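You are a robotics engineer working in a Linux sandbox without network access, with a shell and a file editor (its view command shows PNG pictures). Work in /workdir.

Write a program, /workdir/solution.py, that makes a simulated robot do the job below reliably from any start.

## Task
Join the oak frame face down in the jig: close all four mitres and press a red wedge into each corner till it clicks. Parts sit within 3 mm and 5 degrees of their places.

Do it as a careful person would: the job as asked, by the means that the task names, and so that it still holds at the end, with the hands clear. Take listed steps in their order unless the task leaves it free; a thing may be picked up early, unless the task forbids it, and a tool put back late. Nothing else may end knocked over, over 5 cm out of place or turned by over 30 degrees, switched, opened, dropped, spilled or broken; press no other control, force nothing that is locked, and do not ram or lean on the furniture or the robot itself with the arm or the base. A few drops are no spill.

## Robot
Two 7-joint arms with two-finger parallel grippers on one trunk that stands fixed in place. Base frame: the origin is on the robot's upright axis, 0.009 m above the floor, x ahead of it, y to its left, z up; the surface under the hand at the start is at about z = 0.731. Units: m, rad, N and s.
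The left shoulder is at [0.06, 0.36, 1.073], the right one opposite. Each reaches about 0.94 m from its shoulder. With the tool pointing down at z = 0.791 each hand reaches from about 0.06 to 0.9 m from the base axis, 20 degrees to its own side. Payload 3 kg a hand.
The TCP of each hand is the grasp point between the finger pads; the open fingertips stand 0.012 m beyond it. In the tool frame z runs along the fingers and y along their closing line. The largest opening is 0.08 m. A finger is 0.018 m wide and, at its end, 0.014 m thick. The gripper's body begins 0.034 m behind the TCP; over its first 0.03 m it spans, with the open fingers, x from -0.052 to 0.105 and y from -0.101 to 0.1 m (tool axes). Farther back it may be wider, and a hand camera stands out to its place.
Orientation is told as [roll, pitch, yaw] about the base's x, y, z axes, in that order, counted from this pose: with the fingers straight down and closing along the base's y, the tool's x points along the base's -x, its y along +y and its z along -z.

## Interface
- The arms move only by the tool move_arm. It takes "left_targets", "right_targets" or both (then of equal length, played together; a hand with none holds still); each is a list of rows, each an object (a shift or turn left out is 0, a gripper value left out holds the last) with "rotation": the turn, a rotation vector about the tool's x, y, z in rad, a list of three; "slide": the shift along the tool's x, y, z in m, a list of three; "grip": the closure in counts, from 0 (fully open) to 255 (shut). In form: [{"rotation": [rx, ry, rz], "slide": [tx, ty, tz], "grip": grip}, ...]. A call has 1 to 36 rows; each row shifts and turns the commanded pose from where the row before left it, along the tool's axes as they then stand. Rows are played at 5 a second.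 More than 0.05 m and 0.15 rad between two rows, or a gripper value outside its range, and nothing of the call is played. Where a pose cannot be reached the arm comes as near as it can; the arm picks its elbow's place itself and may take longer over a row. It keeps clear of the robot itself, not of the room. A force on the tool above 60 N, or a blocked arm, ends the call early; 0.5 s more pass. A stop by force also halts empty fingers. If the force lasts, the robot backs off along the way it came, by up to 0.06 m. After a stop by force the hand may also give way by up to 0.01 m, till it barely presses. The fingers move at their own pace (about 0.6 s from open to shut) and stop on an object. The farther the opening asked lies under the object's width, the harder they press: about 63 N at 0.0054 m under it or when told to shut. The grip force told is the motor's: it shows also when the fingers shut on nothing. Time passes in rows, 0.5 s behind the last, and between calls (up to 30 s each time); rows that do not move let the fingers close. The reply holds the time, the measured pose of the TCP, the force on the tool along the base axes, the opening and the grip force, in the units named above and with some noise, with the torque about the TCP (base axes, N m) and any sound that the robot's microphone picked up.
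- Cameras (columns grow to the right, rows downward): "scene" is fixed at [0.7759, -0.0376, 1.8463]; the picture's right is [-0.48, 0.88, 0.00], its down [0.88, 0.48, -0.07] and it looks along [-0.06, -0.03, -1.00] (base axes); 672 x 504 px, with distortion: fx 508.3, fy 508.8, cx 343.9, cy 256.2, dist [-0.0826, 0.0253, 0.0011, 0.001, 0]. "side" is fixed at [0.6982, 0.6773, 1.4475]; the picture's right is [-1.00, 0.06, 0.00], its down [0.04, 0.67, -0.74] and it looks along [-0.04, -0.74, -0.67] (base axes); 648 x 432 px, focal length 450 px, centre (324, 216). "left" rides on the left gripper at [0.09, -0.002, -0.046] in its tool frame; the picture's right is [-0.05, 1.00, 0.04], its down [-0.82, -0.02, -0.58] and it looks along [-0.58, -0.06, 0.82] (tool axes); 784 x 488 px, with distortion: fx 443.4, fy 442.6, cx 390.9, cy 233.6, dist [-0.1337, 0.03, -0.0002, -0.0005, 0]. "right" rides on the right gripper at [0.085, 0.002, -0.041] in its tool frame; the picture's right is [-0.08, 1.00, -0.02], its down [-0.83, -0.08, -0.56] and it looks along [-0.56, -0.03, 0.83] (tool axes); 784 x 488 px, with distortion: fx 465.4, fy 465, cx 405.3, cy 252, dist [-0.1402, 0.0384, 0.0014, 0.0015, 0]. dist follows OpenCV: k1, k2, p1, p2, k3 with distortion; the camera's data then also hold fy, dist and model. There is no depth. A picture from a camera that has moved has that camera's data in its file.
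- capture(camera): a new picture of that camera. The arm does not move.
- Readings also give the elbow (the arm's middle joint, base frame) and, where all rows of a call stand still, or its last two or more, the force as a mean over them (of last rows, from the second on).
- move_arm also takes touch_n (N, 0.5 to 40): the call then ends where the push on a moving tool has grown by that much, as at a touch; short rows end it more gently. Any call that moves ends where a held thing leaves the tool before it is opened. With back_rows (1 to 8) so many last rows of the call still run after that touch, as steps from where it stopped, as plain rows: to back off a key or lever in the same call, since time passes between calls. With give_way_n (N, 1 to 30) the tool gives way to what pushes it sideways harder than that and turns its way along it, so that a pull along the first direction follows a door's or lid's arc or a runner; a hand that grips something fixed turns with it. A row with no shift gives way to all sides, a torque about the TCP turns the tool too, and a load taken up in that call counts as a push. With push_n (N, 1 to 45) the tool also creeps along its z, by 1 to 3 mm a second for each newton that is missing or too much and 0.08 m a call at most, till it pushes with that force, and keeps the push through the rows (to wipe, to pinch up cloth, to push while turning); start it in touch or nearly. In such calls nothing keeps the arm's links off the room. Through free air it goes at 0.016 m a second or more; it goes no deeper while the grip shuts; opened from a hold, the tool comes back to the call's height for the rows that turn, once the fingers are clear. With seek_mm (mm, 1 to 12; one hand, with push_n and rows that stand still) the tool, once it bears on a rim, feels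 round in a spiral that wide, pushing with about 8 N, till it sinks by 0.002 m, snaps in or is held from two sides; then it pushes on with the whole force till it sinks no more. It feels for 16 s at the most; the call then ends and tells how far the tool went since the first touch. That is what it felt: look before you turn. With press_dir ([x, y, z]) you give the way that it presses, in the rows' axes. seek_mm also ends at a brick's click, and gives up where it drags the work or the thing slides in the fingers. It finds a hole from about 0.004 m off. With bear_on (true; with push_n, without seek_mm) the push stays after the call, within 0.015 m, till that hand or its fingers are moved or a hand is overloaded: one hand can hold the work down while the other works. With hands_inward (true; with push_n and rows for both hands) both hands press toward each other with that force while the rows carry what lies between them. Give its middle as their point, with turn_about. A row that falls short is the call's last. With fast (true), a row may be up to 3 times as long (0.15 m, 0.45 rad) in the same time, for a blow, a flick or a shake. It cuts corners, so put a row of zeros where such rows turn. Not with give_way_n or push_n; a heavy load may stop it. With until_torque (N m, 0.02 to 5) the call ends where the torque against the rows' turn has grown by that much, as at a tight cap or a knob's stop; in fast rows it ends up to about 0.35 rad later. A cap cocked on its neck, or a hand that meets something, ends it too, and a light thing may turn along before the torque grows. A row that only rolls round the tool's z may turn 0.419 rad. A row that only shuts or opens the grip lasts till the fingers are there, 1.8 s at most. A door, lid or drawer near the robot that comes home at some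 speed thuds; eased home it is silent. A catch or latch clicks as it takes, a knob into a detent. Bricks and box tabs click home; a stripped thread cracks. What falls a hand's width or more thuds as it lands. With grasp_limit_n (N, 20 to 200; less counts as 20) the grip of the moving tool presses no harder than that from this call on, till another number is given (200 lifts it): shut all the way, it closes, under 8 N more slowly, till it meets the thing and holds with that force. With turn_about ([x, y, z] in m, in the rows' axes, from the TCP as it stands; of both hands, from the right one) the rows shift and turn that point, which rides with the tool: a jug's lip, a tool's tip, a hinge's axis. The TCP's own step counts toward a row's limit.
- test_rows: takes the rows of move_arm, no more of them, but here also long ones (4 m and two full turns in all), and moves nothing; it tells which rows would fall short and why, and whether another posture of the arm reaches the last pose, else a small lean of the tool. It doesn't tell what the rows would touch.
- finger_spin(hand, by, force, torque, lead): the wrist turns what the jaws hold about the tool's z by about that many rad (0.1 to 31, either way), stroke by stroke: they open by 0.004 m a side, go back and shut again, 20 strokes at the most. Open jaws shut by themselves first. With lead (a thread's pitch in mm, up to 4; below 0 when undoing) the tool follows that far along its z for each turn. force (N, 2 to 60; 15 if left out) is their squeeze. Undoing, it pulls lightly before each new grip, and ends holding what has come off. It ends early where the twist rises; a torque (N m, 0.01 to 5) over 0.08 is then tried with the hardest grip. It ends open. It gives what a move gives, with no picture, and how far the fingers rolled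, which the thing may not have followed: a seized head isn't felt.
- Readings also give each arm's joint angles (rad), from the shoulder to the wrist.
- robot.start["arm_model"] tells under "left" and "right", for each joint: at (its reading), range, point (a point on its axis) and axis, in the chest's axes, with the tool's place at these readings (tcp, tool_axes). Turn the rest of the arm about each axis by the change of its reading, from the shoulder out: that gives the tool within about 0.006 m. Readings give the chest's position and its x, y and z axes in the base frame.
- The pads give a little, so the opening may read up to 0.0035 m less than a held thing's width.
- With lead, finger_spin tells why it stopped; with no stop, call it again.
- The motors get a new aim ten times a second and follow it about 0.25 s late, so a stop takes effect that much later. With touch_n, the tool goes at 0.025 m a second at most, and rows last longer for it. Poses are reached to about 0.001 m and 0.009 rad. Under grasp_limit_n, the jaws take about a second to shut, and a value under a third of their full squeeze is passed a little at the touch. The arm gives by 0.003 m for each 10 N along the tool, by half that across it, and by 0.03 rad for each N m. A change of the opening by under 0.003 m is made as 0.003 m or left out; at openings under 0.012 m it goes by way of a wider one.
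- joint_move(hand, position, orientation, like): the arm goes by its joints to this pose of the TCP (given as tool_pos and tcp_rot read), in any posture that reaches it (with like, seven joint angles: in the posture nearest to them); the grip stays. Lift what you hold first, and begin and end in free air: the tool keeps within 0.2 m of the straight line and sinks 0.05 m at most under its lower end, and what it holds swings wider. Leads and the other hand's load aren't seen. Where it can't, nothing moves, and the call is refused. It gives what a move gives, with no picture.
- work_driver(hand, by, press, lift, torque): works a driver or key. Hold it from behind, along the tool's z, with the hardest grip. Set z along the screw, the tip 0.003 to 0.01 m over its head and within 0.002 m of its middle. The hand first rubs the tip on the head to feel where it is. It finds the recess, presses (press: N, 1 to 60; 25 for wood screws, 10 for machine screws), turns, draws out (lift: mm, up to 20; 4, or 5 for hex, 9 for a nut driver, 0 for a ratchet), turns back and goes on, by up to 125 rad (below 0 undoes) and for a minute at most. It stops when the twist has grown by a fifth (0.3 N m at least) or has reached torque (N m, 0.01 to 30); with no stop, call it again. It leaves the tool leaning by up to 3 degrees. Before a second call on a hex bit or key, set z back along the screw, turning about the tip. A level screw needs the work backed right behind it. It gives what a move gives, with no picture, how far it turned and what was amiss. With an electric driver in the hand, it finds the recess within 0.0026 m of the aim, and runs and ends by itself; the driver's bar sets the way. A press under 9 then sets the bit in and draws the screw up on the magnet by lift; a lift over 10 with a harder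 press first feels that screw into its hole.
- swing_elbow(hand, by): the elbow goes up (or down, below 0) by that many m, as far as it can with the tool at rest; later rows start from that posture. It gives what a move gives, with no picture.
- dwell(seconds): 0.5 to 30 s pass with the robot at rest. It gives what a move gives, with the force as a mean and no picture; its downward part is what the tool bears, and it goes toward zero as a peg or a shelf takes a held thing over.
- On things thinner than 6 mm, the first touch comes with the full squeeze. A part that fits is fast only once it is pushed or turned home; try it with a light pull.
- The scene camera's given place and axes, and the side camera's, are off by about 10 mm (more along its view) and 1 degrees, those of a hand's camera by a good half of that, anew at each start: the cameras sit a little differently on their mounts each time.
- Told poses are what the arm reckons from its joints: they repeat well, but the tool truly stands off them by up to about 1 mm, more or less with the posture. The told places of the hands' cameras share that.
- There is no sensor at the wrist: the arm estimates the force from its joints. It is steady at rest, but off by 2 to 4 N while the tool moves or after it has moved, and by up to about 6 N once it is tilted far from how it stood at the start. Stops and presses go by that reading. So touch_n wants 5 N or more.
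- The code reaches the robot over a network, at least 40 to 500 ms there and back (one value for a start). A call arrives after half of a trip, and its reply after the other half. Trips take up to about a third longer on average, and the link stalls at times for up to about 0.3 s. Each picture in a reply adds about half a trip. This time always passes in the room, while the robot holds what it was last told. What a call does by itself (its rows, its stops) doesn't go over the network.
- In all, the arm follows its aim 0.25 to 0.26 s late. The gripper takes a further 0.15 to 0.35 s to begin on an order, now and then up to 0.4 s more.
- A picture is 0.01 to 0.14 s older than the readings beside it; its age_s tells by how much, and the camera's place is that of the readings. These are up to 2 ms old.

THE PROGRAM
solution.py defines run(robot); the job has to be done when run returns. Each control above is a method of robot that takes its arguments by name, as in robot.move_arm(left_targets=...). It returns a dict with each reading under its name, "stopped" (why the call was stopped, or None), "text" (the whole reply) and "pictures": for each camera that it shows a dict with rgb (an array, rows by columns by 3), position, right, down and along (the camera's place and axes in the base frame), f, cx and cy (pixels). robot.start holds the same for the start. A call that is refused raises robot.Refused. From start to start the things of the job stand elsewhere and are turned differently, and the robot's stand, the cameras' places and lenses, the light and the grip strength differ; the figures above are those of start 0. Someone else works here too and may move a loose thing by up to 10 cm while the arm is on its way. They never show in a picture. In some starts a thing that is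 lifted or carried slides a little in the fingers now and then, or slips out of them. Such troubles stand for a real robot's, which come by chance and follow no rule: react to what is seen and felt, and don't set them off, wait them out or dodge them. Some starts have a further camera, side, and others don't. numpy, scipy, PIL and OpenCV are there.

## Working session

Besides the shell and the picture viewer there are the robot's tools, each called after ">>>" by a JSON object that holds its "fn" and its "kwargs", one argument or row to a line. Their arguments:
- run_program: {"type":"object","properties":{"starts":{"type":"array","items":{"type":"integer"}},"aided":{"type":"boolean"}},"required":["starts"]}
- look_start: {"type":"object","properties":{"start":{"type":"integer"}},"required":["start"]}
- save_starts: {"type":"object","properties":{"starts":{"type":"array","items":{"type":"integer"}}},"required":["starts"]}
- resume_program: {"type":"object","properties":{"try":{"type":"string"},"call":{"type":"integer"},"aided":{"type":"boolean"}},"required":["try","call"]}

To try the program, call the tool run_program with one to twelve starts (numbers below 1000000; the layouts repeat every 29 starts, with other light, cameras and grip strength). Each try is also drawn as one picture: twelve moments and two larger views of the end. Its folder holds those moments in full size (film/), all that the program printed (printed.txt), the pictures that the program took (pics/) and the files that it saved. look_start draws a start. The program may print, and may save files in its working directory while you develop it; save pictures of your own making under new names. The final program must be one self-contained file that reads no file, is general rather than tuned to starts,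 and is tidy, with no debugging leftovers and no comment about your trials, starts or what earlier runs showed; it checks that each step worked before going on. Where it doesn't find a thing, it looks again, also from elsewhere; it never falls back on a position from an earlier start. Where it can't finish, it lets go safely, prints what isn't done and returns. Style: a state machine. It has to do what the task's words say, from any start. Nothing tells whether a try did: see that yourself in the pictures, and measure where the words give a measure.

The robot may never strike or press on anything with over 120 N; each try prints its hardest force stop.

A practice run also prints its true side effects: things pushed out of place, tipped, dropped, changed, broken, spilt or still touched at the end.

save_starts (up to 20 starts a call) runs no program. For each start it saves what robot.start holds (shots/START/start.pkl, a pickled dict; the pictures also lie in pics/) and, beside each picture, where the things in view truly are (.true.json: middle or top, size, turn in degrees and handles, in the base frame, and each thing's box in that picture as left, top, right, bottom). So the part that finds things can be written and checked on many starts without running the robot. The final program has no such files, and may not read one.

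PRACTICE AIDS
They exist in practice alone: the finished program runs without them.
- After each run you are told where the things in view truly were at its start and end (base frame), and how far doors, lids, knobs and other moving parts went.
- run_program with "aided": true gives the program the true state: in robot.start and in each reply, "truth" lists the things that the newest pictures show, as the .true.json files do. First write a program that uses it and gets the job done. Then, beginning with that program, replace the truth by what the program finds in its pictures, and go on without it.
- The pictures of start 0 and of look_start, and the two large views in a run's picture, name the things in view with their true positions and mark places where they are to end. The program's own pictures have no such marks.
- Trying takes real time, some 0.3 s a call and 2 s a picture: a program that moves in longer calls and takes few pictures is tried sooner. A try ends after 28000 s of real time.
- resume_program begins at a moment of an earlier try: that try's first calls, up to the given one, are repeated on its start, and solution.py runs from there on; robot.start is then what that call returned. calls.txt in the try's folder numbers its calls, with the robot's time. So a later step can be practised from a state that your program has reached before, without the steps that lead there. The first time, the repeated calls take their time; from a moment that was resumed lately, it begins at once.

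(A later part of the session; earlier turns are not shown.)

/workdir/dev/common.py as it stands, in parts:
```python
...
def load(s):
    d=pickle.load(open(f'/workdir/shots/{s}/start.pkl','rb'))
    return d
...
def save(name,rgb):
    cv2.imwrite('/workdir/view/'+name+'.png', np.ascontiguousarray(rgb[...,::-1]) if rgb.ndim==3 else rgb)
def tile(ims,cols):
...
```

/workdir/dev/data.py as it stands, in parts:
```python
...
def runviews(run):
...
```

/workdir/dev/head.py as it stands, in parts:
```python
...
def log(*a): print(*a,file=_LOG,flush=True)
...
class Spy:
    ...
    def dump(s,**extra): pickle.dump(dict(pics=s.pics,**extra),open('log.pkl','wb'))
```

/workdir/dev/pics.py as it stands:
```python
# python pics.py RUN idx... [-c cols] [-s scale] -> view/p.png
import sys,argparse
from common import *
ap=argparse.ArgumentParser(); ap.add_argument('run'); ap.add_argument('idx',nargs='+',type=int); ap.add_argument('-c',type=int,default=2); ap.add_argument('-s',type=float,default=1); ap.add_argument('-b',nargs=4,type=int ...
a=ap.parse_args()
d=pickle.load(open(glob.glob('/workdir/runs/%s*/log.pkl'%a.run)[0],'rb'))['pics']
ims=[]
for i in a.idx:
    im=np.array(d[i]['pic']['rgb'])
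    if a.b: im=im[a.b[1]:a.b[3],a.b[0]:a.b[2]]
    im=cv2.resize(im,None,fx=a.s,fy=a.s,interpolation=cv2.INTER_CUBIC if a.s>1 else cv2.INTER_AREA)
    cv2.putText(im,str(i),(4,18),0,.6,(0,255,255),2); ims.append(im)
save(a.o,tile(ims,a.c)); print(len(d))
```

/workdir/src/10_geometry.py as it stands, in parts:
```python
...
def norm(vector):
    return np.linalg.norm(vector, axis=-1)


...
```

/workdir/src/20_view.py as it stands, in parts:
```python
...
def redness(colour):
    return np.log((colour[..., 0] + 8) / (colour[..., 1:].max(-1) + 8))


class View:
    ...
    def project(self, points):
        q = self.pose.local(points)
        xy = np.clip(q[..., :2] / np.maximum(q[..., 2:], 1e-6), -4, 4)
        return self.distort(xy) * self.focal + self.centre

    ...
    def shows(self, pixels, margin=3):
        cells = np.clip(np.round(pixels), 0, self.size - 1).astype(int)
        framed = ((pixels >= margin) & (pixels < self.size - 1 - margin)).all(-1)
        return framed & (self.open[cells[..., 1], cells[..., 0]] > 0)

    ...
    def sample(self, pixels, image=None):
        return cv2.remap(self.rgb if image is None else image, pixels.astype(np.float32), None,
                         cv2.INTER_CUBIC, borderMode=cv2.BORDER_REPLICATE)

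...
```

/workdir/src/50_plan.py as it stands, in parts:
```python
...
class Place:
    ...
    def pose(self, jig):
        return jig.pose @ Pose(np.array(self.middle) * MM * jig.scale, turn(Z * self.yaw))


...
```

```bash
cd /workdir/dev && cat lib.py common.py head.py tail.py st.py; ls ../runs/015_start3 | head; grep -v '^  #' ../runs/015_start3/log.txt | cut -c1-200 | head -90
```

```text
import glob
from common import *
np.set_printoptions(suppress=True,linewidth=200,precision=2)
for _f in sorted(glob.glob('/workdir/src/[0-9]*.py')): exec(compile(open(_f).read(),_f,'exec'))
def draw(view,things,zoom=2,crop=None,col=(0,255,255)):
    im=cv2.resize(np.clip(view.rgb,0,255).astype(np.uint8),None,fx=zoom,fy=zoom,interpolation=cv2.INTER_CUBIC)
    for t in things:
        P=t.place(t.shape.points)
        sight=P+t.shape.outward@t.pose.R.T*.3*MM
        sight=sight+np.geomspace(.7*MM,.06,20)[:,None,None]*unit(view.pose.p-P)
        uv=(view.project(P[~t.holds(sight).any(0)])+.5)*zoom-.5
        for u in uv: cv2.circle(im,tuple(np.round(u*16).astype(int)),14,col,-1,cv2.LINE_AA,4)
    if crop is not None:
        c=(view.project(crop[0])*zoom).astype(int); r=crop[1]
        im=cv2.getRectSubPix(im,(2*r,2*r),(float(c[0]),float(c[1])))
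    return im
def desc(t): return '%s p=%s rpy=%s s=%.4f sup=%.2f'%(t.shape.name,t.pose.p*1000,Rotation.from_matrix(t.pose.R).as_euler('xyz',degrees=True),t.scale,t.support)
def from_truth(t,scale):
    n=t['name']; yaw=np.radians(t['yaw'])
    if 'jig' in n: return Thing(JIG,Pose(np.array(t['centre'])+[0,0,.001],turn(Z*yaw)),scale)
    if 'wedge' in n: return Thing(WEDGE,Pose(t['centre'],turn(Z*(yaw+np.pi/4))),scale)
    if 'oak' in n: return Thing(LONG if 'long' in n else SHORT,Pose(t['centre'],turn(Z*yaw)),scale)
import pickle, json, glob, os, numpy as np, cv2
def load(s):
    d=pickle.load(open(f'/workdir/shots/{s}/start.pkl','rb'))
    return d
def truth(s,cam='scene'):
    return json.load(open(f'/workdir/shots/{s}/pics/000_{cam}.true.json'))['things']
def save(name,rgb):
    cv2.imwrite('/workdir/view/'+name+'.png', np.ascontiguousarray(rgb[...,::-1]) if rgb.ndim==3 else rgb)
def tile(ims,cols):
    h=max(i.shape[0] for i in ims); w=max(i.shape[1] for i in ims)
    rows=(len(ims)+cols-1)//cols
    out=np.zeros((rows*h,cols*w,3),np.uint8)
    for k,i in enumerate(ims):
        if i.ndim==2: i=np.dstack([i]*3)
        out[k//cols*h:k//cols*h+i.shape[0],k%cols*w:k%cols*w+i.shape[1]]=i
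    return out
import pickle, time
np.set_printoptions(suppress=True,linewidth=220,precision=2)
_LOG=open('log.txt','w')
def log(*a): print(*a,file=_LOG,flush=True)
def desc(t): return '%s p=%s rpy=%s s=%.4f sup=%.2f'%(t.shape.name,t.pose.p*1000,Rotation.from_matrix(t.pose.R).as_euler('xyz',degrees=True),t.scale,t.support)
def from_truth(t,scale):
    n=t['name']; yaw=np.radians(t['yaw'])
    if 'jig' in n: return Thing(JIG,Pose(np.array(t['centre'])+[0,0,.001],turn(Z*yaw)),scale)
    if 'wedge' in n: return Thing(WEDGE,Pose(t['centre'],turn(Z*(yaw+np.pi/4))),scale)
    if 'oak' in n: return Thing(LONG if 'long' in n else SHORT,Pose(t['centre'],turn(Z*yaw)),scale)
class Spy:
    def __init__(s,r): s.r=r; s.start=r.start; s.Refused=r.Refused; s.pics=[]; s.n=0; s.last=r.start; s.truth=r.start.get('truth')
    def __getattr__(s,k):
        f=getattr(s.r,k)
        def call(**kw):
            d=f(**kw); s.n+=1
            if 'truth' in d: s.truth=d['truth']
            if k=='capture':
                s.pics.append(dict(n=s.n,cam=kw['camera'],pic=d['pictures'][kw['camera']],truth=d.get('truth'),read={a:b for a,b in s.last.items() if a not in('pictures','truth','arm_model')}))
                log('  #%d capture %s -> pic %d'%(s.n,kw['camera'],len(s.pics)-1))
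            elif 't' in d:
                s.last=d
                h='left' if 'left_targets' in kw or kw.get('hand')=='left' else 'right'
                ex={a:b for a,b in d.items() if (a not in s.r.start or a=='heard') and 'allow' not in a and 'mean' not in a and a!='truth' and 'stopped' not in a}
                log('  #%d t=%.1f %s %s'%(s.n,d['t'],k[:4],h[0]),len(kw.get(h+'_targets',())),{a:b for a,b in kw.items() if 'targets' not in a and k!='joint_move'} or '','p',np.array(d[h+'_tool_pos'])*1000,'r',np.degrees(d[h+'_tcp_rot']),'F',d.get(h+'_mean force',d[h+'_contact_force']),'E',np.round(np.array(d[h+'_elbow'])*1000),'gap %.1f %.0fN'%(d[h+'_finger_gap']*1000,d[h+'_finger_force']),(d['stopped'] or '').replace('the force on the tool changed by as much as was asked; the commanded pose now lies on the row\'s line, as far along as the tool got','TOUCH'),ex or '')
            else: log('  #%d'%s.n,k,d.get('text'))
            return d
        return call
    def dump(s,**extra): pickle.dump(dict(pics=s.pics,**extra),open('log.pkl','wb'))

def terr(f,R=np.eye(3)):
    tr=SPY.truth
    if not tr: return ''
    T=[t for t in (from_truth(u,f.scale) for u in tr) if t and t.shape is f.shape]
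    if not T: return ''
    t=min(T,key=lambda t:norm(t.pose.p-f.pose.p)); sym=2*np.pi if 'side' in f.shape.name else np.pi
    return 'err %s'%np.r_[(f.pose.p-t.pose.p)@R*1000,np.degrees((heading(f.pose.R[:,0])-heading(t.pose.R[:,0])+sym/2)%sym-sym/2)].round(1)
def run(robot):
    global SPY
    SPY=Spy(robot); t0=time.time(); c0=time.process_time()
    try:
        job=Job(SPY); job.run()
    finally:
        print('calls %d pics %d t=%.0f real %.0f cpu %.0f'%(SPY.n,len(SPY.pics),SPY.last['t'],time.time()-t0,time.process_time()-c0))
        SPY.dump(**{a.name:(a.correction.p,a.correction.R,job.table,a.wood) for a in job.arms})
import sys,glob,re,numpy as np
np.set_printoptions(suppress=True,linewidth=200,precision=2)
D={}
def nums(s): return [float(x) for x in re.findall(r'-?\d+\.?\d*(?:e-?\d+)?',s)]
for f in sum((sorted(glob.glob('/workdir/runs/%s*/log.txt'%a)) for a in sys.argv[1:]),[]):
    st='';sh=''
    for l in open(f):
        if l.startswith('=='): st=l.split()[1]
        if l.startswith('   plan'): sh='wedge' if 'wedge' in l else 'side'
        m=re.search(r'(move|join) (r|l) .* E \[(.*?)\]',l)
        if m: D.setdefault('elbow '+m[2],[]).append(nums(m[3]))
        if not l.startswith('   '): continue
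        k=l.split()[0]; n=nums(l)
        if k=='lowered': D.setdefault('lowered %s %s'%(st,sh),[]).append(n)
        elif k=='held': D.setdefault('held '+sh,[]).append(n[:7])
        elif k=='hover': D.setdefault('hover '+sh,[]).append([n[0],n[8]]+n[9:12])
        elif k=='seat': D.setdefault('seat',[]).append(n[:6]+n[7:10])
        elif k=='pocket': D.setdefault(k,[]).append(n[:3]+[n[5],n[7]])
        elif k in('pushed','mouth','press','heldw'): D.setdefault(k,[]).append(n)
        elif l.startswith('   jig check'): D.setdefault('jigcheck',[]).append(n)
        elif k=='jig': D.setdefault('jig',[]).append(n[7:11])
for k,v in D.items():
    w=min(map(len,v)); v=np.array([x[:w] for x in v]); print(k,len(v),' | '.join('%.2g %.2g %.2g'%tuple(np.percentile(c,[0,50,100]).round(2)) if abs(c).max()<50 else '%.0f %.0f'%(c.min(),c.max()) for c in v.T))
calls.txt
film
film.png
log.pkl
log.txt
pics
printed.txt
solution.py
== find_jig
jig guess jig p=[663.5   28.   754.98] rpy=[ 0.  0. 80.] s=1.0700 sup=0.86
== calibrate
calib 1403 -0.07926585 [  2.     4.14  -6.87   5.53   2.16 -10.3  739.67] 0.07979847695499531
calib 1333 0.12747778 [ -0.83   1.56   2.53   4.74   9.23  -5.93 739.63] 0.11414094942650832
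jig guess jig p=[684.82   8.72 754.14] rpy=[ 0.   0.  82.5] s=1.0350 sup=0.61
   jig jig p=[683.94  12.3  753.94] rpy=[-0.01  0.02 81.36] s=1.0842 sup=0.74 err [-0.1 -0.7 -1.1  0.4]
== survey
   adopt short side p=[ 817.44 -243.29  760.85] rpy=[-0.    0.   -0.02] s=1.0842 sup=0.67 err [ 0.4 -0.3  0.8 -0. ]
wedge 0.5945665521877095 0.560406870064382
   adopt wedge p=[ 812.3  -397.66  746.41] rpy=[90.    0.    3.85] s=1.0842 sup=0.59 err [  0.3  -0.7  -0.6 -44.1]
wedge 0.6734490693534217 0.6771819974862052
   adopt wedge p=[ 713.01 -372.61  755.53] rpy=[ 0.    0.   87.66] s=1.0842 sup=0.67 err [ 0.  -0.6  0.5  0.7]
wedge 0.7132091109263289 0.32416050489827786
   adopt wedge p=[ 686.17 -269.76  754.89] rpy=[-0.    0.    4.96] s=1.0842 sup=0.71 err [ 0.2 -0.8 -0.1 -0. ]
wedge 0.6684156883978919 0.38696774259484007
   adopt wedge p=[ 664.37 -168.75  745.91] rpy=[  0.    -0.   164.64] s=1.0842 sup=0.67 err [ 0.4 -0.7 -1.1  0.6]
   adopt long side p=[748.12 318.44 760.55] rpy=[  0.     0.   172.62] s=1.0842 sup=0.77 err [ 0.1 -0.6  0.6  0.6]
   adopt long side p=[742.4  262.85 760.35] rpy=[  0.   -0.  -16.2] s=1.0842 sup=0.75 err [ 0.4 -0.2  0.4 -0.2]
== choose
== sight_place
   jig jig p=[683.87  13.24 753.91] rpy=[-0.02  0.02 81.56] s=1.0842 sup=0.72 err [-0.1  0.2 -1.1  0.6]
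== pick
   plan left long side p=[748.12 318.44 760.55] rpy=[  0.     0.   172.62] s=1.0842 sup=0.77 grip [16.26 -3.79 12.  ] [ 0. -0.  0.] [41.44 41.44] long side p=[0. 0. 0.] rpy=[0. 0. 0.] s=1.0842 sup=0.7
   hover 0.74 long side p=[748.13 318.61 760.88] rpy=[  0.15  -0.13 172.58] s=1.0824 sup=0.74 err [ 0.1 -0.4  0.9  0.6]
   lowered [0.37 0.3  0.3 ] [ 0.14 -0.1  -0.09]
== lay_side
   held 0.47 [-0.41  0.11 -0.27] [-0.06 -0.    0.16] err [ 0.7 -0.6 -0.5 -0.3]
   lowered [-0.41  0.91  5.14] [-0.2   0.05  0.06]
   pushed [-0.98 -1.55  0.14]
   jig jig p=[683.64  13.36 754.21] rpy=[-0.03  0.04 81.54] s=1.0842 sup=0.74 err [-0.4  0.4 -0.8  0.5]
   seat long side p=[ 0.24 -0.13  0.43] rpy=[-0.    0.    0.03] s=1.0842 sup=0.75 0.5325947638276437 0.0021683259525028253
== choose
== sight_place
   jig jig p=[683.94  12.53 754.32] rpy=[-0.01  0.05 81.38] s=1.0842 sup=0.72 err [-0.1 -0.5 -0.7  0.4]
   seat long side p=[ 0.35 -0.15  0.4 ] rpy=[-0.    0.    0.03] s=1.0842 sup=0.66 0.5809307082813802 -0.009204504520336054
== pick
   plan right short side p=[ 817.44 -243.29  760.85] rpy=[-0.    0.   -0.02] s=1.0842 sup=0.67 grip [16.26 -3.79 12.  ] [ 0. -0.  0.] [41.44 41.44] short side p=[0. 0. 0.] rpy=[0. 0. 0.] s=1.0842 sup=
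   hover 0.68 short side p=[ 817.46 -243.16  760.81] rpy=[ 0.02 -0.06  0.03] s=1.0833 sup=0.67 err [ 0.5 -0.2  0.8  0. ]
   lowered [-0.21  0.15 -0.02] [ 0.21 -0.05 -0.23]
== lay_side
   held 0.69 [-0.22  0.53  0.08] [-0.01 -0.4  -0.04] err [-0.  -0.9 -0.5  0.3]
   lowered [ 0.1  -0.22  1.07] [-0.06  0.02 -0.08]
   pushed [-0.28 -1.53  0.57]
   jig jig p=[683.78  12.5  754.52] rpy=[ 0.01  0.06 81.38] s=1.0842 sup=0.68 err [-0.2 -0.5 -0.5  0.4]
   seat long side p=[-0.14 -0.51  0.08] rpy=[-0.   0.  -0.1] s=1.0842 sup=0.55 0.7442286929083184 0.024789454690458346
   seat short side p=[ 0.08 -0.23  0.14] rpy=[-0. -0. -0.] s=1.0842 sup=0.69 0.28561313329478993 0.0086299965300759
== choose
== sight_place
   jig jig p=[683.79  13.51 753.86] rpy=[ 0.01  0.09 81.51] s=1.0842 sup=0.71 err [-0.2  0.5 -1.1  0.5]
   seat long side p=[ 0.1  -0.07  0.45] rpy=[-0.    0.    0.07] s=1.0842 sup=0.57 0.5120499500466483 -5.783823121696674e-05
   seat short side p=[ 0.03 -0.27  0.14] rpy=[-0.    0.    0.05] s=1.0842 sup=0.66 0.38893107993005854 0.021114583421448563
== pick
   plan left long side p=[742.4  262.85 760.35] rpy=[  0.   -0.  -16.2] s=1.0842 sup=0.75 grip [-32.53  -3.79  12.  ] [ 0. -0.  0.] [41.44 41.44] long side p=[0. 0. 0.] rpy=[0. 0. 0.] s=1.0842 sup=0.7
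   hover 0.59 long side p=[742.51 262.81 760.67] rpy=[  0.07   0.07 -16.21] s=1.0826 sup=0.71 err [ 0.5 -0.2  0.7 -0.2]
   lowered [-0.23 -0.23  0.19] [-0.2  -0.02 -0.01]
== lay_side
   held 0.55 [-0.15 -0.37 -0.64] [-0.18 -0.22 -0.41] err [ 0.3  0.8  0.1 -0.3]
   lowered [0.28 0.05 0.96] [-0.11 -0.17  0.  ]
   pushed [-0.25 -1.38  0.76]
   jig jig p=[683.83  13.31 753.97] rpy=[ 0.01  0.1  81.52] s=1.0842 sup=0.73 err [-0.2  0.3 -1.   0.5]
   seat long side p=[ 0.17 -0.11  0.45] rpy=[-0.    0.    0.03] s=1.0842 sup=0.58 0.5197091098688735 0.002028686045876582
   seat long side p=[ 0.07 -0.32 -0.03] rpy=[-0.    0.   -0.01] s=1.0842 sup=0.71 0.35464322772793117 0.05289554673935759
   seat short side p=[ 0.17 -0.38  0.03] rpy=[-0.    0.    0.11] s=1.0842 sup=0.66 0.6025275989729445 0.011479708023169333
== choose
!! no short side is in sight and within reach
== recover
   jig jig p=[683.67  13.32 754.01] rpy=[ 0.    0.12 81.52] s=1.0842 sup=0.74 err [-0.3  0.3 -1.   0.5]
   seat long side p=[ 0.16 -0.12  0.46] rpy=[-0.    0.    0.04] s=1.0842 sup=0.58 0.5422129694505629 -0.00058400193077357
   seat long side p=[ 0.04 -0.28 -0.01] rpy=[-0.    0.   -0.04] s=1.0842 sup=0.69 0.36451452187899397 0.08115561615224731
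   seat short side p=[ 0.14 -0.21  0.32] rpy=[-0.    0.    0.12] s=1.0842 sup=0.65 0.5525465187931418 0.016221537801004104
== survey
wedge 0.688501835657075 0.6961879362688348
   adopt wedge p=[ 686.35 -269.81  755.02] rpy=[-0.   -0.    5.09] s=1.0842 sup=0.69 err [ 0.3 -0.8  0.   0.1]
wedge 0.601473357594098 0.3563599143888889
   adopt wedge p=[ 664.26 -168.91  746.44] rpy=[  0.     0.   163.76] s=1.0842 sup=0.60 err [ 0.3 -0.9 -0.6 -0.2]
wedge 0.6791064162374408 0.6767575460246851
   adopt wedge p=[ 713.16 -372.74  755.39] rpy=[ 0.    0.   87.56] s=1.0842 sup=0.68 err [ 0.2 -0.7  0.4  0.6]
wedge 0.5982764557072995 0.5570534331948981
   adopt wedge p=[ 812.32 -397.65  746.66] rpy=[90.    0.    3.97] s=1.0842 sup=0.60 err [  0.3  -0.7  -0.3 -44. ]
== choose
!! no short side is in sight and within reach
== recover
   jig jig p=[683.85  12.49 754.34] rpy=[ 0.02  0.12 81.36] s=1.0842 sup=0.72 err [-0.1 -0.5 -0.7  0.4]
   seat long side p=[-0.03 -0.37  0.14] rpy=[-0.    0.   -0.05] s=1.0842 sup=0.59 0.5016532878791944 -0.006328534108656303
   seat long side p=[ 0.24 -0.08  0.57] rpy=[ 0.   -0.    0.01] s=1.0842 sup=0.74 0.6233864141139386 0.018153090833270658
   seat short side p=[ 0.09 -0.28 -0.01] rpy=[-0.   -0.   -0.02] s=1.0842 sup=0.67 0.3210212674788758 0.00042252420565902504
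== survey
wedge 0.689832311419193 0.3509534144901985
   adopt wedge p=[ 664.35 -168.97  746.09] rpy=[  0.     0.   163.94] s=1.0842 sup=0.69 err [ 0.3 -1.  -0.9 -0.1]
```

```bash
cd /workdir/dev && grep -n -E 'capture|adopt|^==' ../runs/015_start3/log.txt | cut -c1-80 | sed -n 20,50p; python pics.py 015_start3 21 22 23 24 25 26 -c 2 -s 0.8
```

```text
71:  #67 capture right -> pic 17
74:  #70 capture right -> pic 18
78:  #73 capture right -> pic 19
81:  #76 capture right -> pic 20
84:== survey
88:  #80 capture right -> pic 21
92:  #84 capture right -> pic 22
95:  #87 capture right -> pic 23
101:  #93 capture right -> pic 24
104:  #96 capture right -> pic 25
105:   adopt short side p=[ 817.44 -243.29  760.85] rpy=[-0.    0.   -0.02] s=1.
111:  #102 capture right -> pic 26
114:  #105 capture right -> pic 27
116:   adopt wedge p=[ 812.3  -397.66  746.41] rpy=[90.    0.    3.85] s=1.0842 
119:  #108 capture right -> pic 28
122:  #111 capture right -> pic 29
124:   adopt wedge p=[ 713.01 -372.61  755.53] rpy=[ 0.    0.   87.66] s=1.0842 
127:  #114 capture right -> pic 30
130:  #117 capture right -> pic 31
132:   adopt wedge p=[ 686.17 -269.76  754.89] rpy=[-0.    0.    4.96] s=1.0842 
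135:  #120 capture right -> pic 32
138:  #123 capture right -> pic 33
140:   adopt wedge p=[ 664.37 -168.75  745.91] rpy=[  0.    -0.   164.64] s=1.08
148:  #131 capture left -> pic 34
152:  #135 capture left -> pic 35
155:  #138 capture left -> pic 36
156:   adopt long side p=[748.12 318.44 760.55] rpy=[  0.     0.   172.62] s=1.0
159:  #141 capture left -> pic 37
162:  #144 capture left -> pic 38
163:   adopt long side p=[742.4  262.85 760.35] rpy=[  0.   -0.  -16.2] s=1.0842
171:  #152 capture right -> pic 39
541
```

View /workdir/view/p.png

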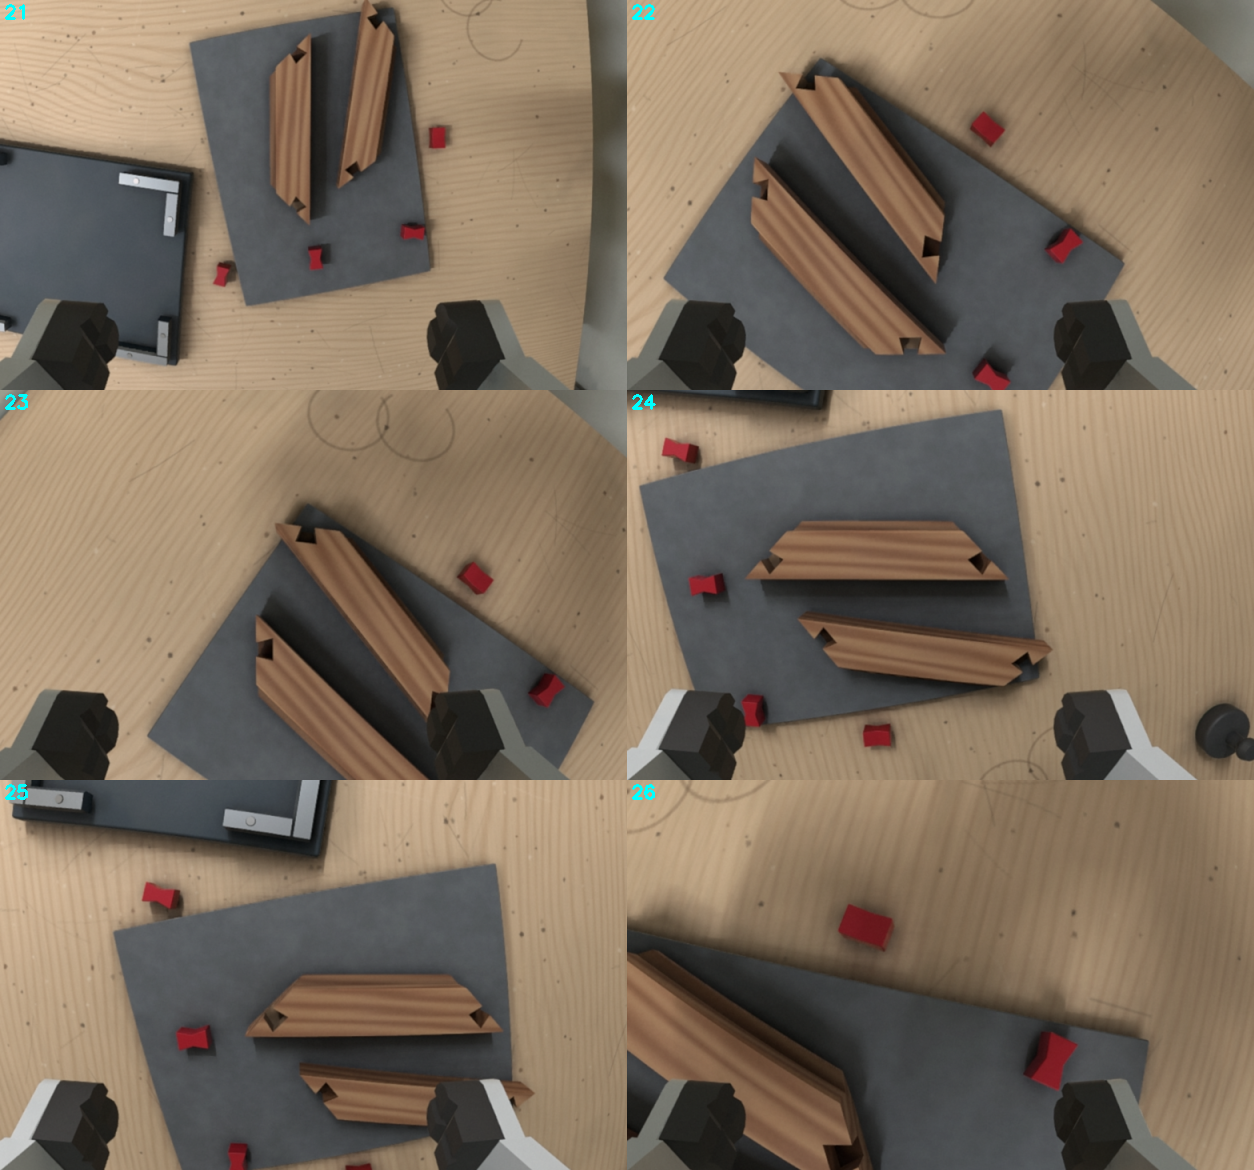

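```bash
cd /workdir/dev && grep -n -E 'adopt wedge|plan .* wedge|press ' ../runs/015_start6/log.txt | cut -c1-260 | head -24; grep -n -B8 'adopt wedge' ../runs/015_start6/log.txt | grep -E 'capture|adopt' | head -12 | cut -c1-120; echo; grep -n -E 'adopt wedge|plan .* wedge|press |!!' ../runs/014_start21/log.txt | cut -c1-260 | head -30
```

```text
100:   adopt wedge p=[ 540.73 -554.13  751.46] rpy=[ 159.57   90.   -117.23] s=0.9926 sup=0.68 err [ 0.7 -0.1 -1.5 23.8]
133:   adopt wedge p=[692.08  -4.4  758.69] rpy=[-0.    0.   93.42] s=0.9926 sup=0.78 err [ 0.1  0.6 -0.3  0.4]
141:   adopt wedge p=[547.73  56.8  758.76] rpy=[  0.     0.   119.62] s=0.9926 sup=0.77 err [-0.3 -0.2 -0.2 -0.4]
149:   adopt wedge p=[619.76 204.62 758.95] rpy=[-0.   -0.   14.54] s=0.9926 sup=0.70 err [-0.2 -0.4 -0.   0.5]
368:   plan right wedge p=[547.73  56.8  758.76] rpy=[  0.     0.   119.62] s=0.9926 sup=0.77 grip [ 0.   0.  10.7] [-0. -0.  0.] [29.85 29.85] wedge p=[0.   0.   2.85] rpy=[0. 0. 0.] s=0.9926 sup=0.77
400:   press 12 [0.75 0.05 0.92] 0
402:   press 22 [0.95 0.25 0.82] 0
404:   press 32 [ 0.65  0.25 -0.28] 1
416:   plan right wedge p=[619.76 204.62 758.95] rpy=[-0.   -0.   14.54] s=0.9926 sup=0.70 grip [ 0.   -5.8   9.84] [10. -0.  0.] [29.85 29.85] wedge p=[ 0.   -0.    2.85] rpy=[  0.   0. 180.] s=0.9926 sup=0.70
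453:   press 12 [ 0.73 -0.28 -0.03] 1
466:   plan right wedge p=[692.08  -4.4  758.69] rpy=[-0.    0.   93.42] s=0.9926 sup=0.78 grip [ 0.  -0.  10.7] [ 0. -0.  0.] [29.85 29.85] wedge p=[-0.    0.    2.85] rpy=[0. 0. 0.] s=0.9926 sup=0.78
499:   press 12 [0.61 0.35 0.89] 0
501:   press 22 [0.41 0.25 0.89] 0
503:   press 32 [0.61 0.15 0.69] 1
507:   plan right wedge p=[ 540.73 -554.13  751.46] rpy=[ 159.57   90.   -117.23] s=0.9926 sup=0.68 grip [-8.43  0.    6.59] [  0. -52.   0.] [16.61 22.61] wedge p=[494.49  27.7  752.21] rpy=[   0.     22.92 -135.  ] s=0.9926 sup=0.68
542:   adopt wedge p=[491.38  24.68 747.45] rpy=[ 0.    0.   46.48] s=0.9926 sup=0.71 err [ 0.4  0.7 -1.5 89.5]
555:   plan right wedge p=[491.38  24.68 747.45] rpy=[ 0.    0.   46.48] s=0.9926 sup=0.71 grip [ 0.   0.  10.7] [-0. -0.  0.] [29.85 29.85] wedge p=[-0.   -0.    2.85] rpy=[0. 0. 0.] s=0.9926 sup=0.71
582:   press 12 [ 0.49 -0.01 -0.16] 0
584:   press 22 [ 0.49  0.29 -0.16] 0
586:   press 32 [ 0.49  0.39 -0.16] 0
588:   press 40 [ 0.59  0.69 -0.36] 0
616:   adopt wedge p=[ 496.94 -221.43  771.58] rpy=[  0.   -0.  119.1] s=0.9926 sup=0.48 err [-0.1  0.6 -0.4 89.1]
622:   press 12 [0.66 0.03 1.46] 0
624:   press 22 [0.36 0.03 1.56] 0
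95-  #86 capture right -> pic 21
98-  #89 capture right -> pic 22
100:   adopt wedge p=[ 540.73 -554.13  751.46] rpy=[ 159.57   90.   -117.23] s=0.9926 sup=0.68 err [ 0.7 -0.1 -1.5 23.8]
128-  #114 capture left -> pic 28
131-  #117 capture left -> pic 29
133:   adopt wedge p=[692.08  -4.4  758.69] rpy=[-0.    0.   93.42] s=0.9926 sup=0.78 err [ 0.1  0.6 -0.3  0.4]
136-  #120 capture left -> pic 30
139-  #123 capture left -> pic 31
141:   adopt wedge p=[547.73  56.8  758.76] rpy=[  0.     0.   119.62] s=0.9926 sup=0.77 err [-0.3 -0.2 -0.2 -0.4]
144-  #126 capture left -> pic 32
147-  #129 capture left -> pic 33
149:   adopt wedge p=[619.76 204.62 758.95] rpy=[-0.   -0.   14.54] s=0.9926 sup=0.70 err [-0.2 -0.4 -0.   0.5]

115:   adopt wedge p=[ 647.44 -457.22  750.35] rpy=[-0.   -0.   51.56] s=0.9617 sup=0.70 err [ 0.4 -0.2  0.4 -0.4]
123:   adopt wedge p=[ 609.11 -390.48  749.86] rpy=[  0.     0.   119.47] s=0.9617 sup=0.66 err [ 0.1  0.5 -0.1  0.5]
131:   adopt wedge p=[ 714.71 -445.68  750.81] rpy=[  0.     0.   170.22] s=0.9617 sup=0.63 err [-0.3  0.3  0.8 -0.8]
140:   adopt wedge p=[ 644.52 -351.89  749.91] rpy=[ -0.     0.   152.45] s=0.9617 sup=0.66 err [ 0.5  0.1 -0.1  0.4]
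366:   plan right wedge p=[ 609.11 -390.48  749.86] rpy=[  0.     0.   119.47] s=0.9617 sup=0.66 grip [ 0.   0.  10.7] [-0. -0.  0.] [29.23 29.23] wedge p=[ 0.   -0.    2.66] rpy=[  0.   0. 180.] s=0.9617 sup=0.66
403:   press 12 [-0.04 -0.09  1.04] 0
405:   press 22 [ 0.96 -0.79 -0.06] 1
423:   plan right wedge p=[ 644.52 -351.89  749.91] rpy=[ -0.     0.   152.45] s=0.9617 sup=0.66 grip [ 0.  -0.  10.7] [ 0. -0.  0.] [29.23 29.23] wedge p=[-0.   -0.    2.66] rpy=[0. 0. 0.] s=0.9617 sup=0.66
438:!! the right arm stopped on its way
468:   adopt wedge p=[ 719.89 -179.38  740.88] rpy=[ 90.     0.   169.64] s=0.9617 sup=0.55 err [ -0.1   0.6  -0.1 -44.4]
474:   press 15 [ 0.69  0.25 -5.72] 0
498:   plan right wedge p=[ 647.44 -457.22  750.35] rpy=[-0.   -0.   51.56] s=0.9617 sup=0.70 grip [ 0.  -0.  10.7] [ 0. -0.  0.] [29.23 29.23] wedge p=[-0.   -0.    2.66] rpy=[0. 0. 0.] s=0.9617 sup=0.70
526:   press 12 [0.68 0.03 1.4 ] 0
528:   press 22 [0.78 0.23 0.6 ] 1
542:   plan right wedge p=[ 714.71 -445.68  750.81] rpy=[  0.     0.   170.22] s=0.9617 sup=0.63 grip [ 0.   0.  10.7] [-0. -0.  0.] [29.23 29.23] wedge p=[0.   0.   2.66] rpy=[0. 0. 0.] s=0.9617 sup=0.63
571:   press 12 [ 0.49 -0.65  1.3 ] 0
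573:   press 22 [ 0.09 -0.25 -0.1 ] 1
577:   plan right wedge p=[ 719.89 -179.38  740.88] rpy=[ 90.     0.   169.64] s=0.9617 sup=0.55 grip [ 0.   11.32 -8.38] [-110.    0.    0.] [29.23 29.23] wedge p=[492.95  -2.88 743.14] rpy=[ 157.08    0.   -180.  ] s=0.9617 sup=0.55
609:   adopt wedge p=[492.84  -0.88 740.69] rpy=[ 0.   -0.    8.01] s=0.9617 sup=0.54 err [-0.2  0.1 -0.3 -1. ]
621:   plan right wedge p=[492.84  -0.88 740.69] rpy=[ 0.   -0.    8.01] s=0.9617 sup=0.54 grip [ 0.   0.  10.7] [-0. -0.  0.] [29.23 29.23] wedge p=[-0.    0.    2.66] rpy=[  0.   0. 180.] s=0.9617 sup=0.54
646:   press 12 [0.69 0.54 1.16] 0
648:   press 22 [ 0.39  0.14 -0.14] 1
```

```bash
cd /workdir/dev && sed -n 505,560p ../runs/015_start6/log.txt | grep capture; sed -n 455,625p ../runs/014_start21/log.txt | grep -E 'capture|adopt' | cut -c1-60; cat > z1.py <<'E'
from data import *
def crop(v,p,r=45,z=4):
    c=v.project(np.array(p)); 
    im=cv2.getRectSubPix(v.rgb,(2*r,2*r),(float(c[0]),float(c[1])))
    im=cv2.resize(im,None,fx=z,fy=z,interpolation=cv2.INTER_LANCZOS4)
    return np.clip(im*1.35,0,255).astype(np.uint8)
ims=[]
V=runviews('015_start6')
P=[(.5407,-.554,.7515),(.4914,.0247,.7475),(.692,-.0044,.7587)]
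for p in P:
    k=0
    for i,v in enumerate(V[:110]):
        if v.arm and norm(v.pose.p-p)<.2 and v.shows(v.project(np.array(p))) and redness(v.sample(v.project(np.array([[p]]))))[0,0]>.5 and k<4:
            im=crop(v,p,38); cv2.putText(im,str(i),(4,18),0,.6,(0,255,255),2); ims.append(im); k+=1
    while k<4: ims.append(np.zeros((9,9,3),np.uint8)); k+=1
for run,p in (('015_start3',(.8123,-.3977,.7464)),('014_start21',(.7199,-.1794,.7409))):
    V=runviews(run); k=0
    for i,v in enumerate(V[:110]):
        if v.arm and norm(v.pose.p-p)<.2 and v.shows(v.project(np.array(p))) and redness(v.sample(v.project(np.array([[p]]))))[0,0]>.5 and k<(2 if '3' in run else 6):
            im=crop(v,p,38); cv2.putText(im,str(i),(4,18),0,.6,(0,255,255),2); ims.append(im); k+=1
save('p',tile(ims,4))
E
python z1.py
```

```text
  #386 capture right -> pic 76
  #395 capture right -> pic 77
  #404 capture right -> pic 78
  #407 capture right -> pic 79
  #411 capture right -> pic 80
  #414 capture right -> pic 81
  #419 capture right -> pic 82
  #343 capture right -> pic 66
  #347 capture right -> pic 67
  #350 capture right -> pic 68
   adopt wedge p=[ 719.89 -179.38  740.88] rpy=[ 90.     0. 
  #357 capture right -> pic 69
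  #360 capture right -> pic 70
  #363 capture right -> pic 71
  #366 capture right -> pic 72
  #372 capture right -> pic 73
  #380 capture right -> pic 74
  #393 capture right -> pic 75
  #396 capture right -> pic 76
  #402 capture right -> pic 77
  #411 capture right -> pic 78
  #425 capture right -> pic 79
  #433 capture right -> pic 80
  #441 capture right -> pic 81
  #444 capture right -> pic 82
   adopt wedge p=[492.84  -0.88 740.69] rpy=[ 0.   -0.    8.
  #447 capture right -> pic 83
  #450 capture right -> pic 84
  #454 capture right -> pic 85bash:  4085 Killed                     python z1.py
```

View /workdir/view/p.png

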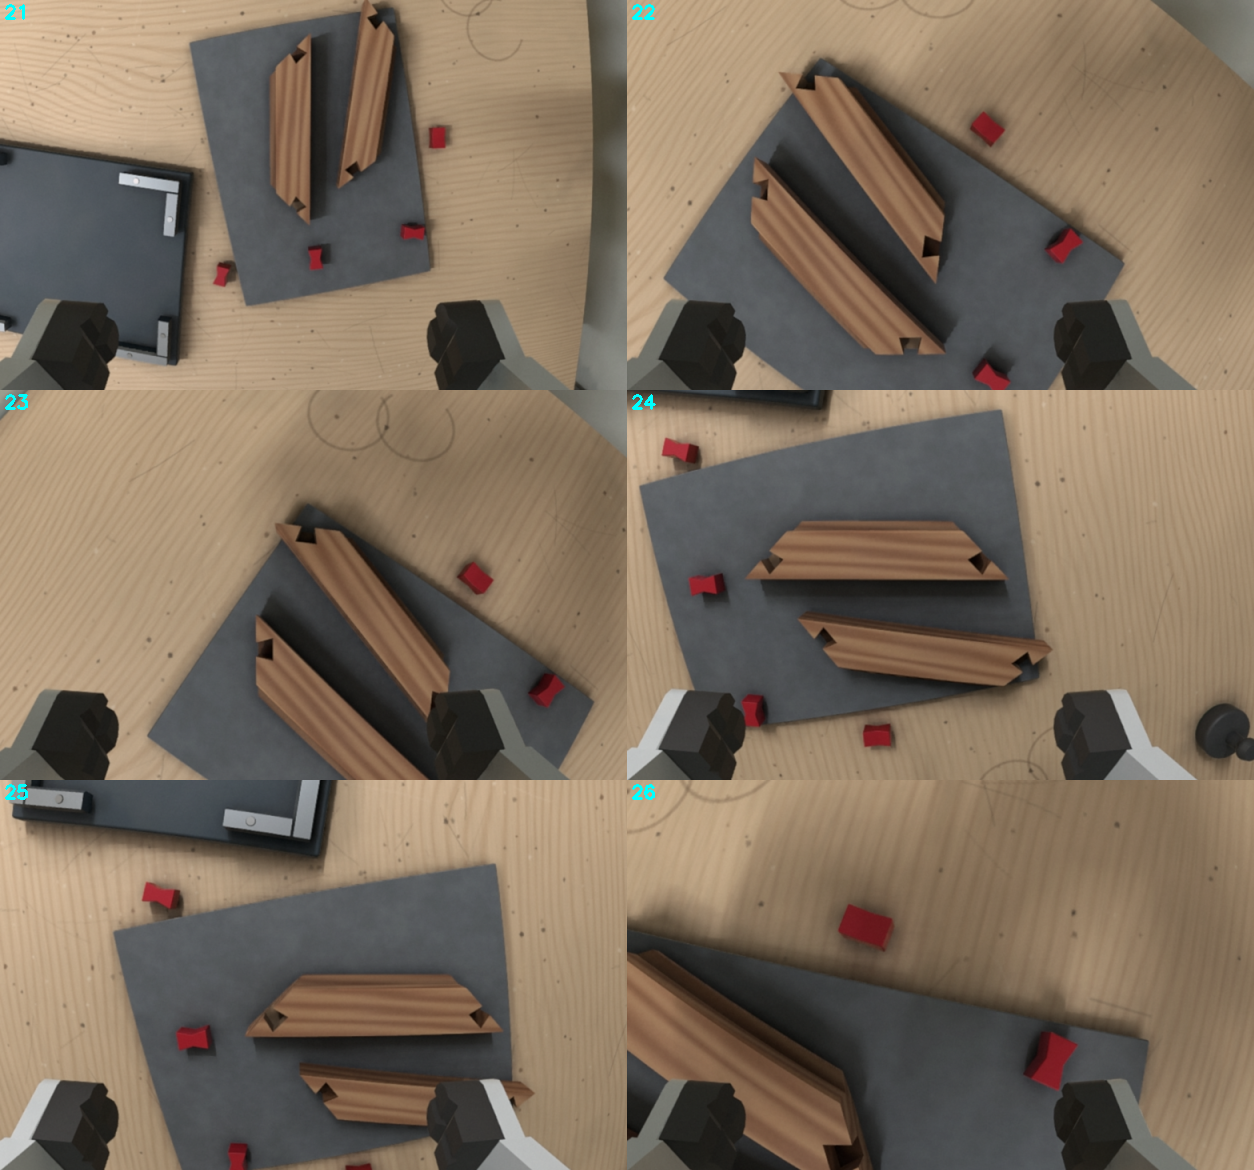

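```bash
cd /workdir/dev && free -m | head -2; df -h /workdir | tail -1; python - <<'E'
import pickle
for r in ('015_start3','015_start6','015_start13'):
    f=f'/workdir/runs/{r}/log.pkl'; d=pickle.load(open(f,'rb')); print(len(d['pics'])); d['pics']=d['pics'][:110]; pickle.dump(d,open(f,'wb')); del d
E
python z1.py
```

```text
               total        used        free      shared  buff/cache   available
Mem:            3984         306        3764          13          74        3677
/dev/vda        252G  5.8G   76G   8% /
541
159
122
```

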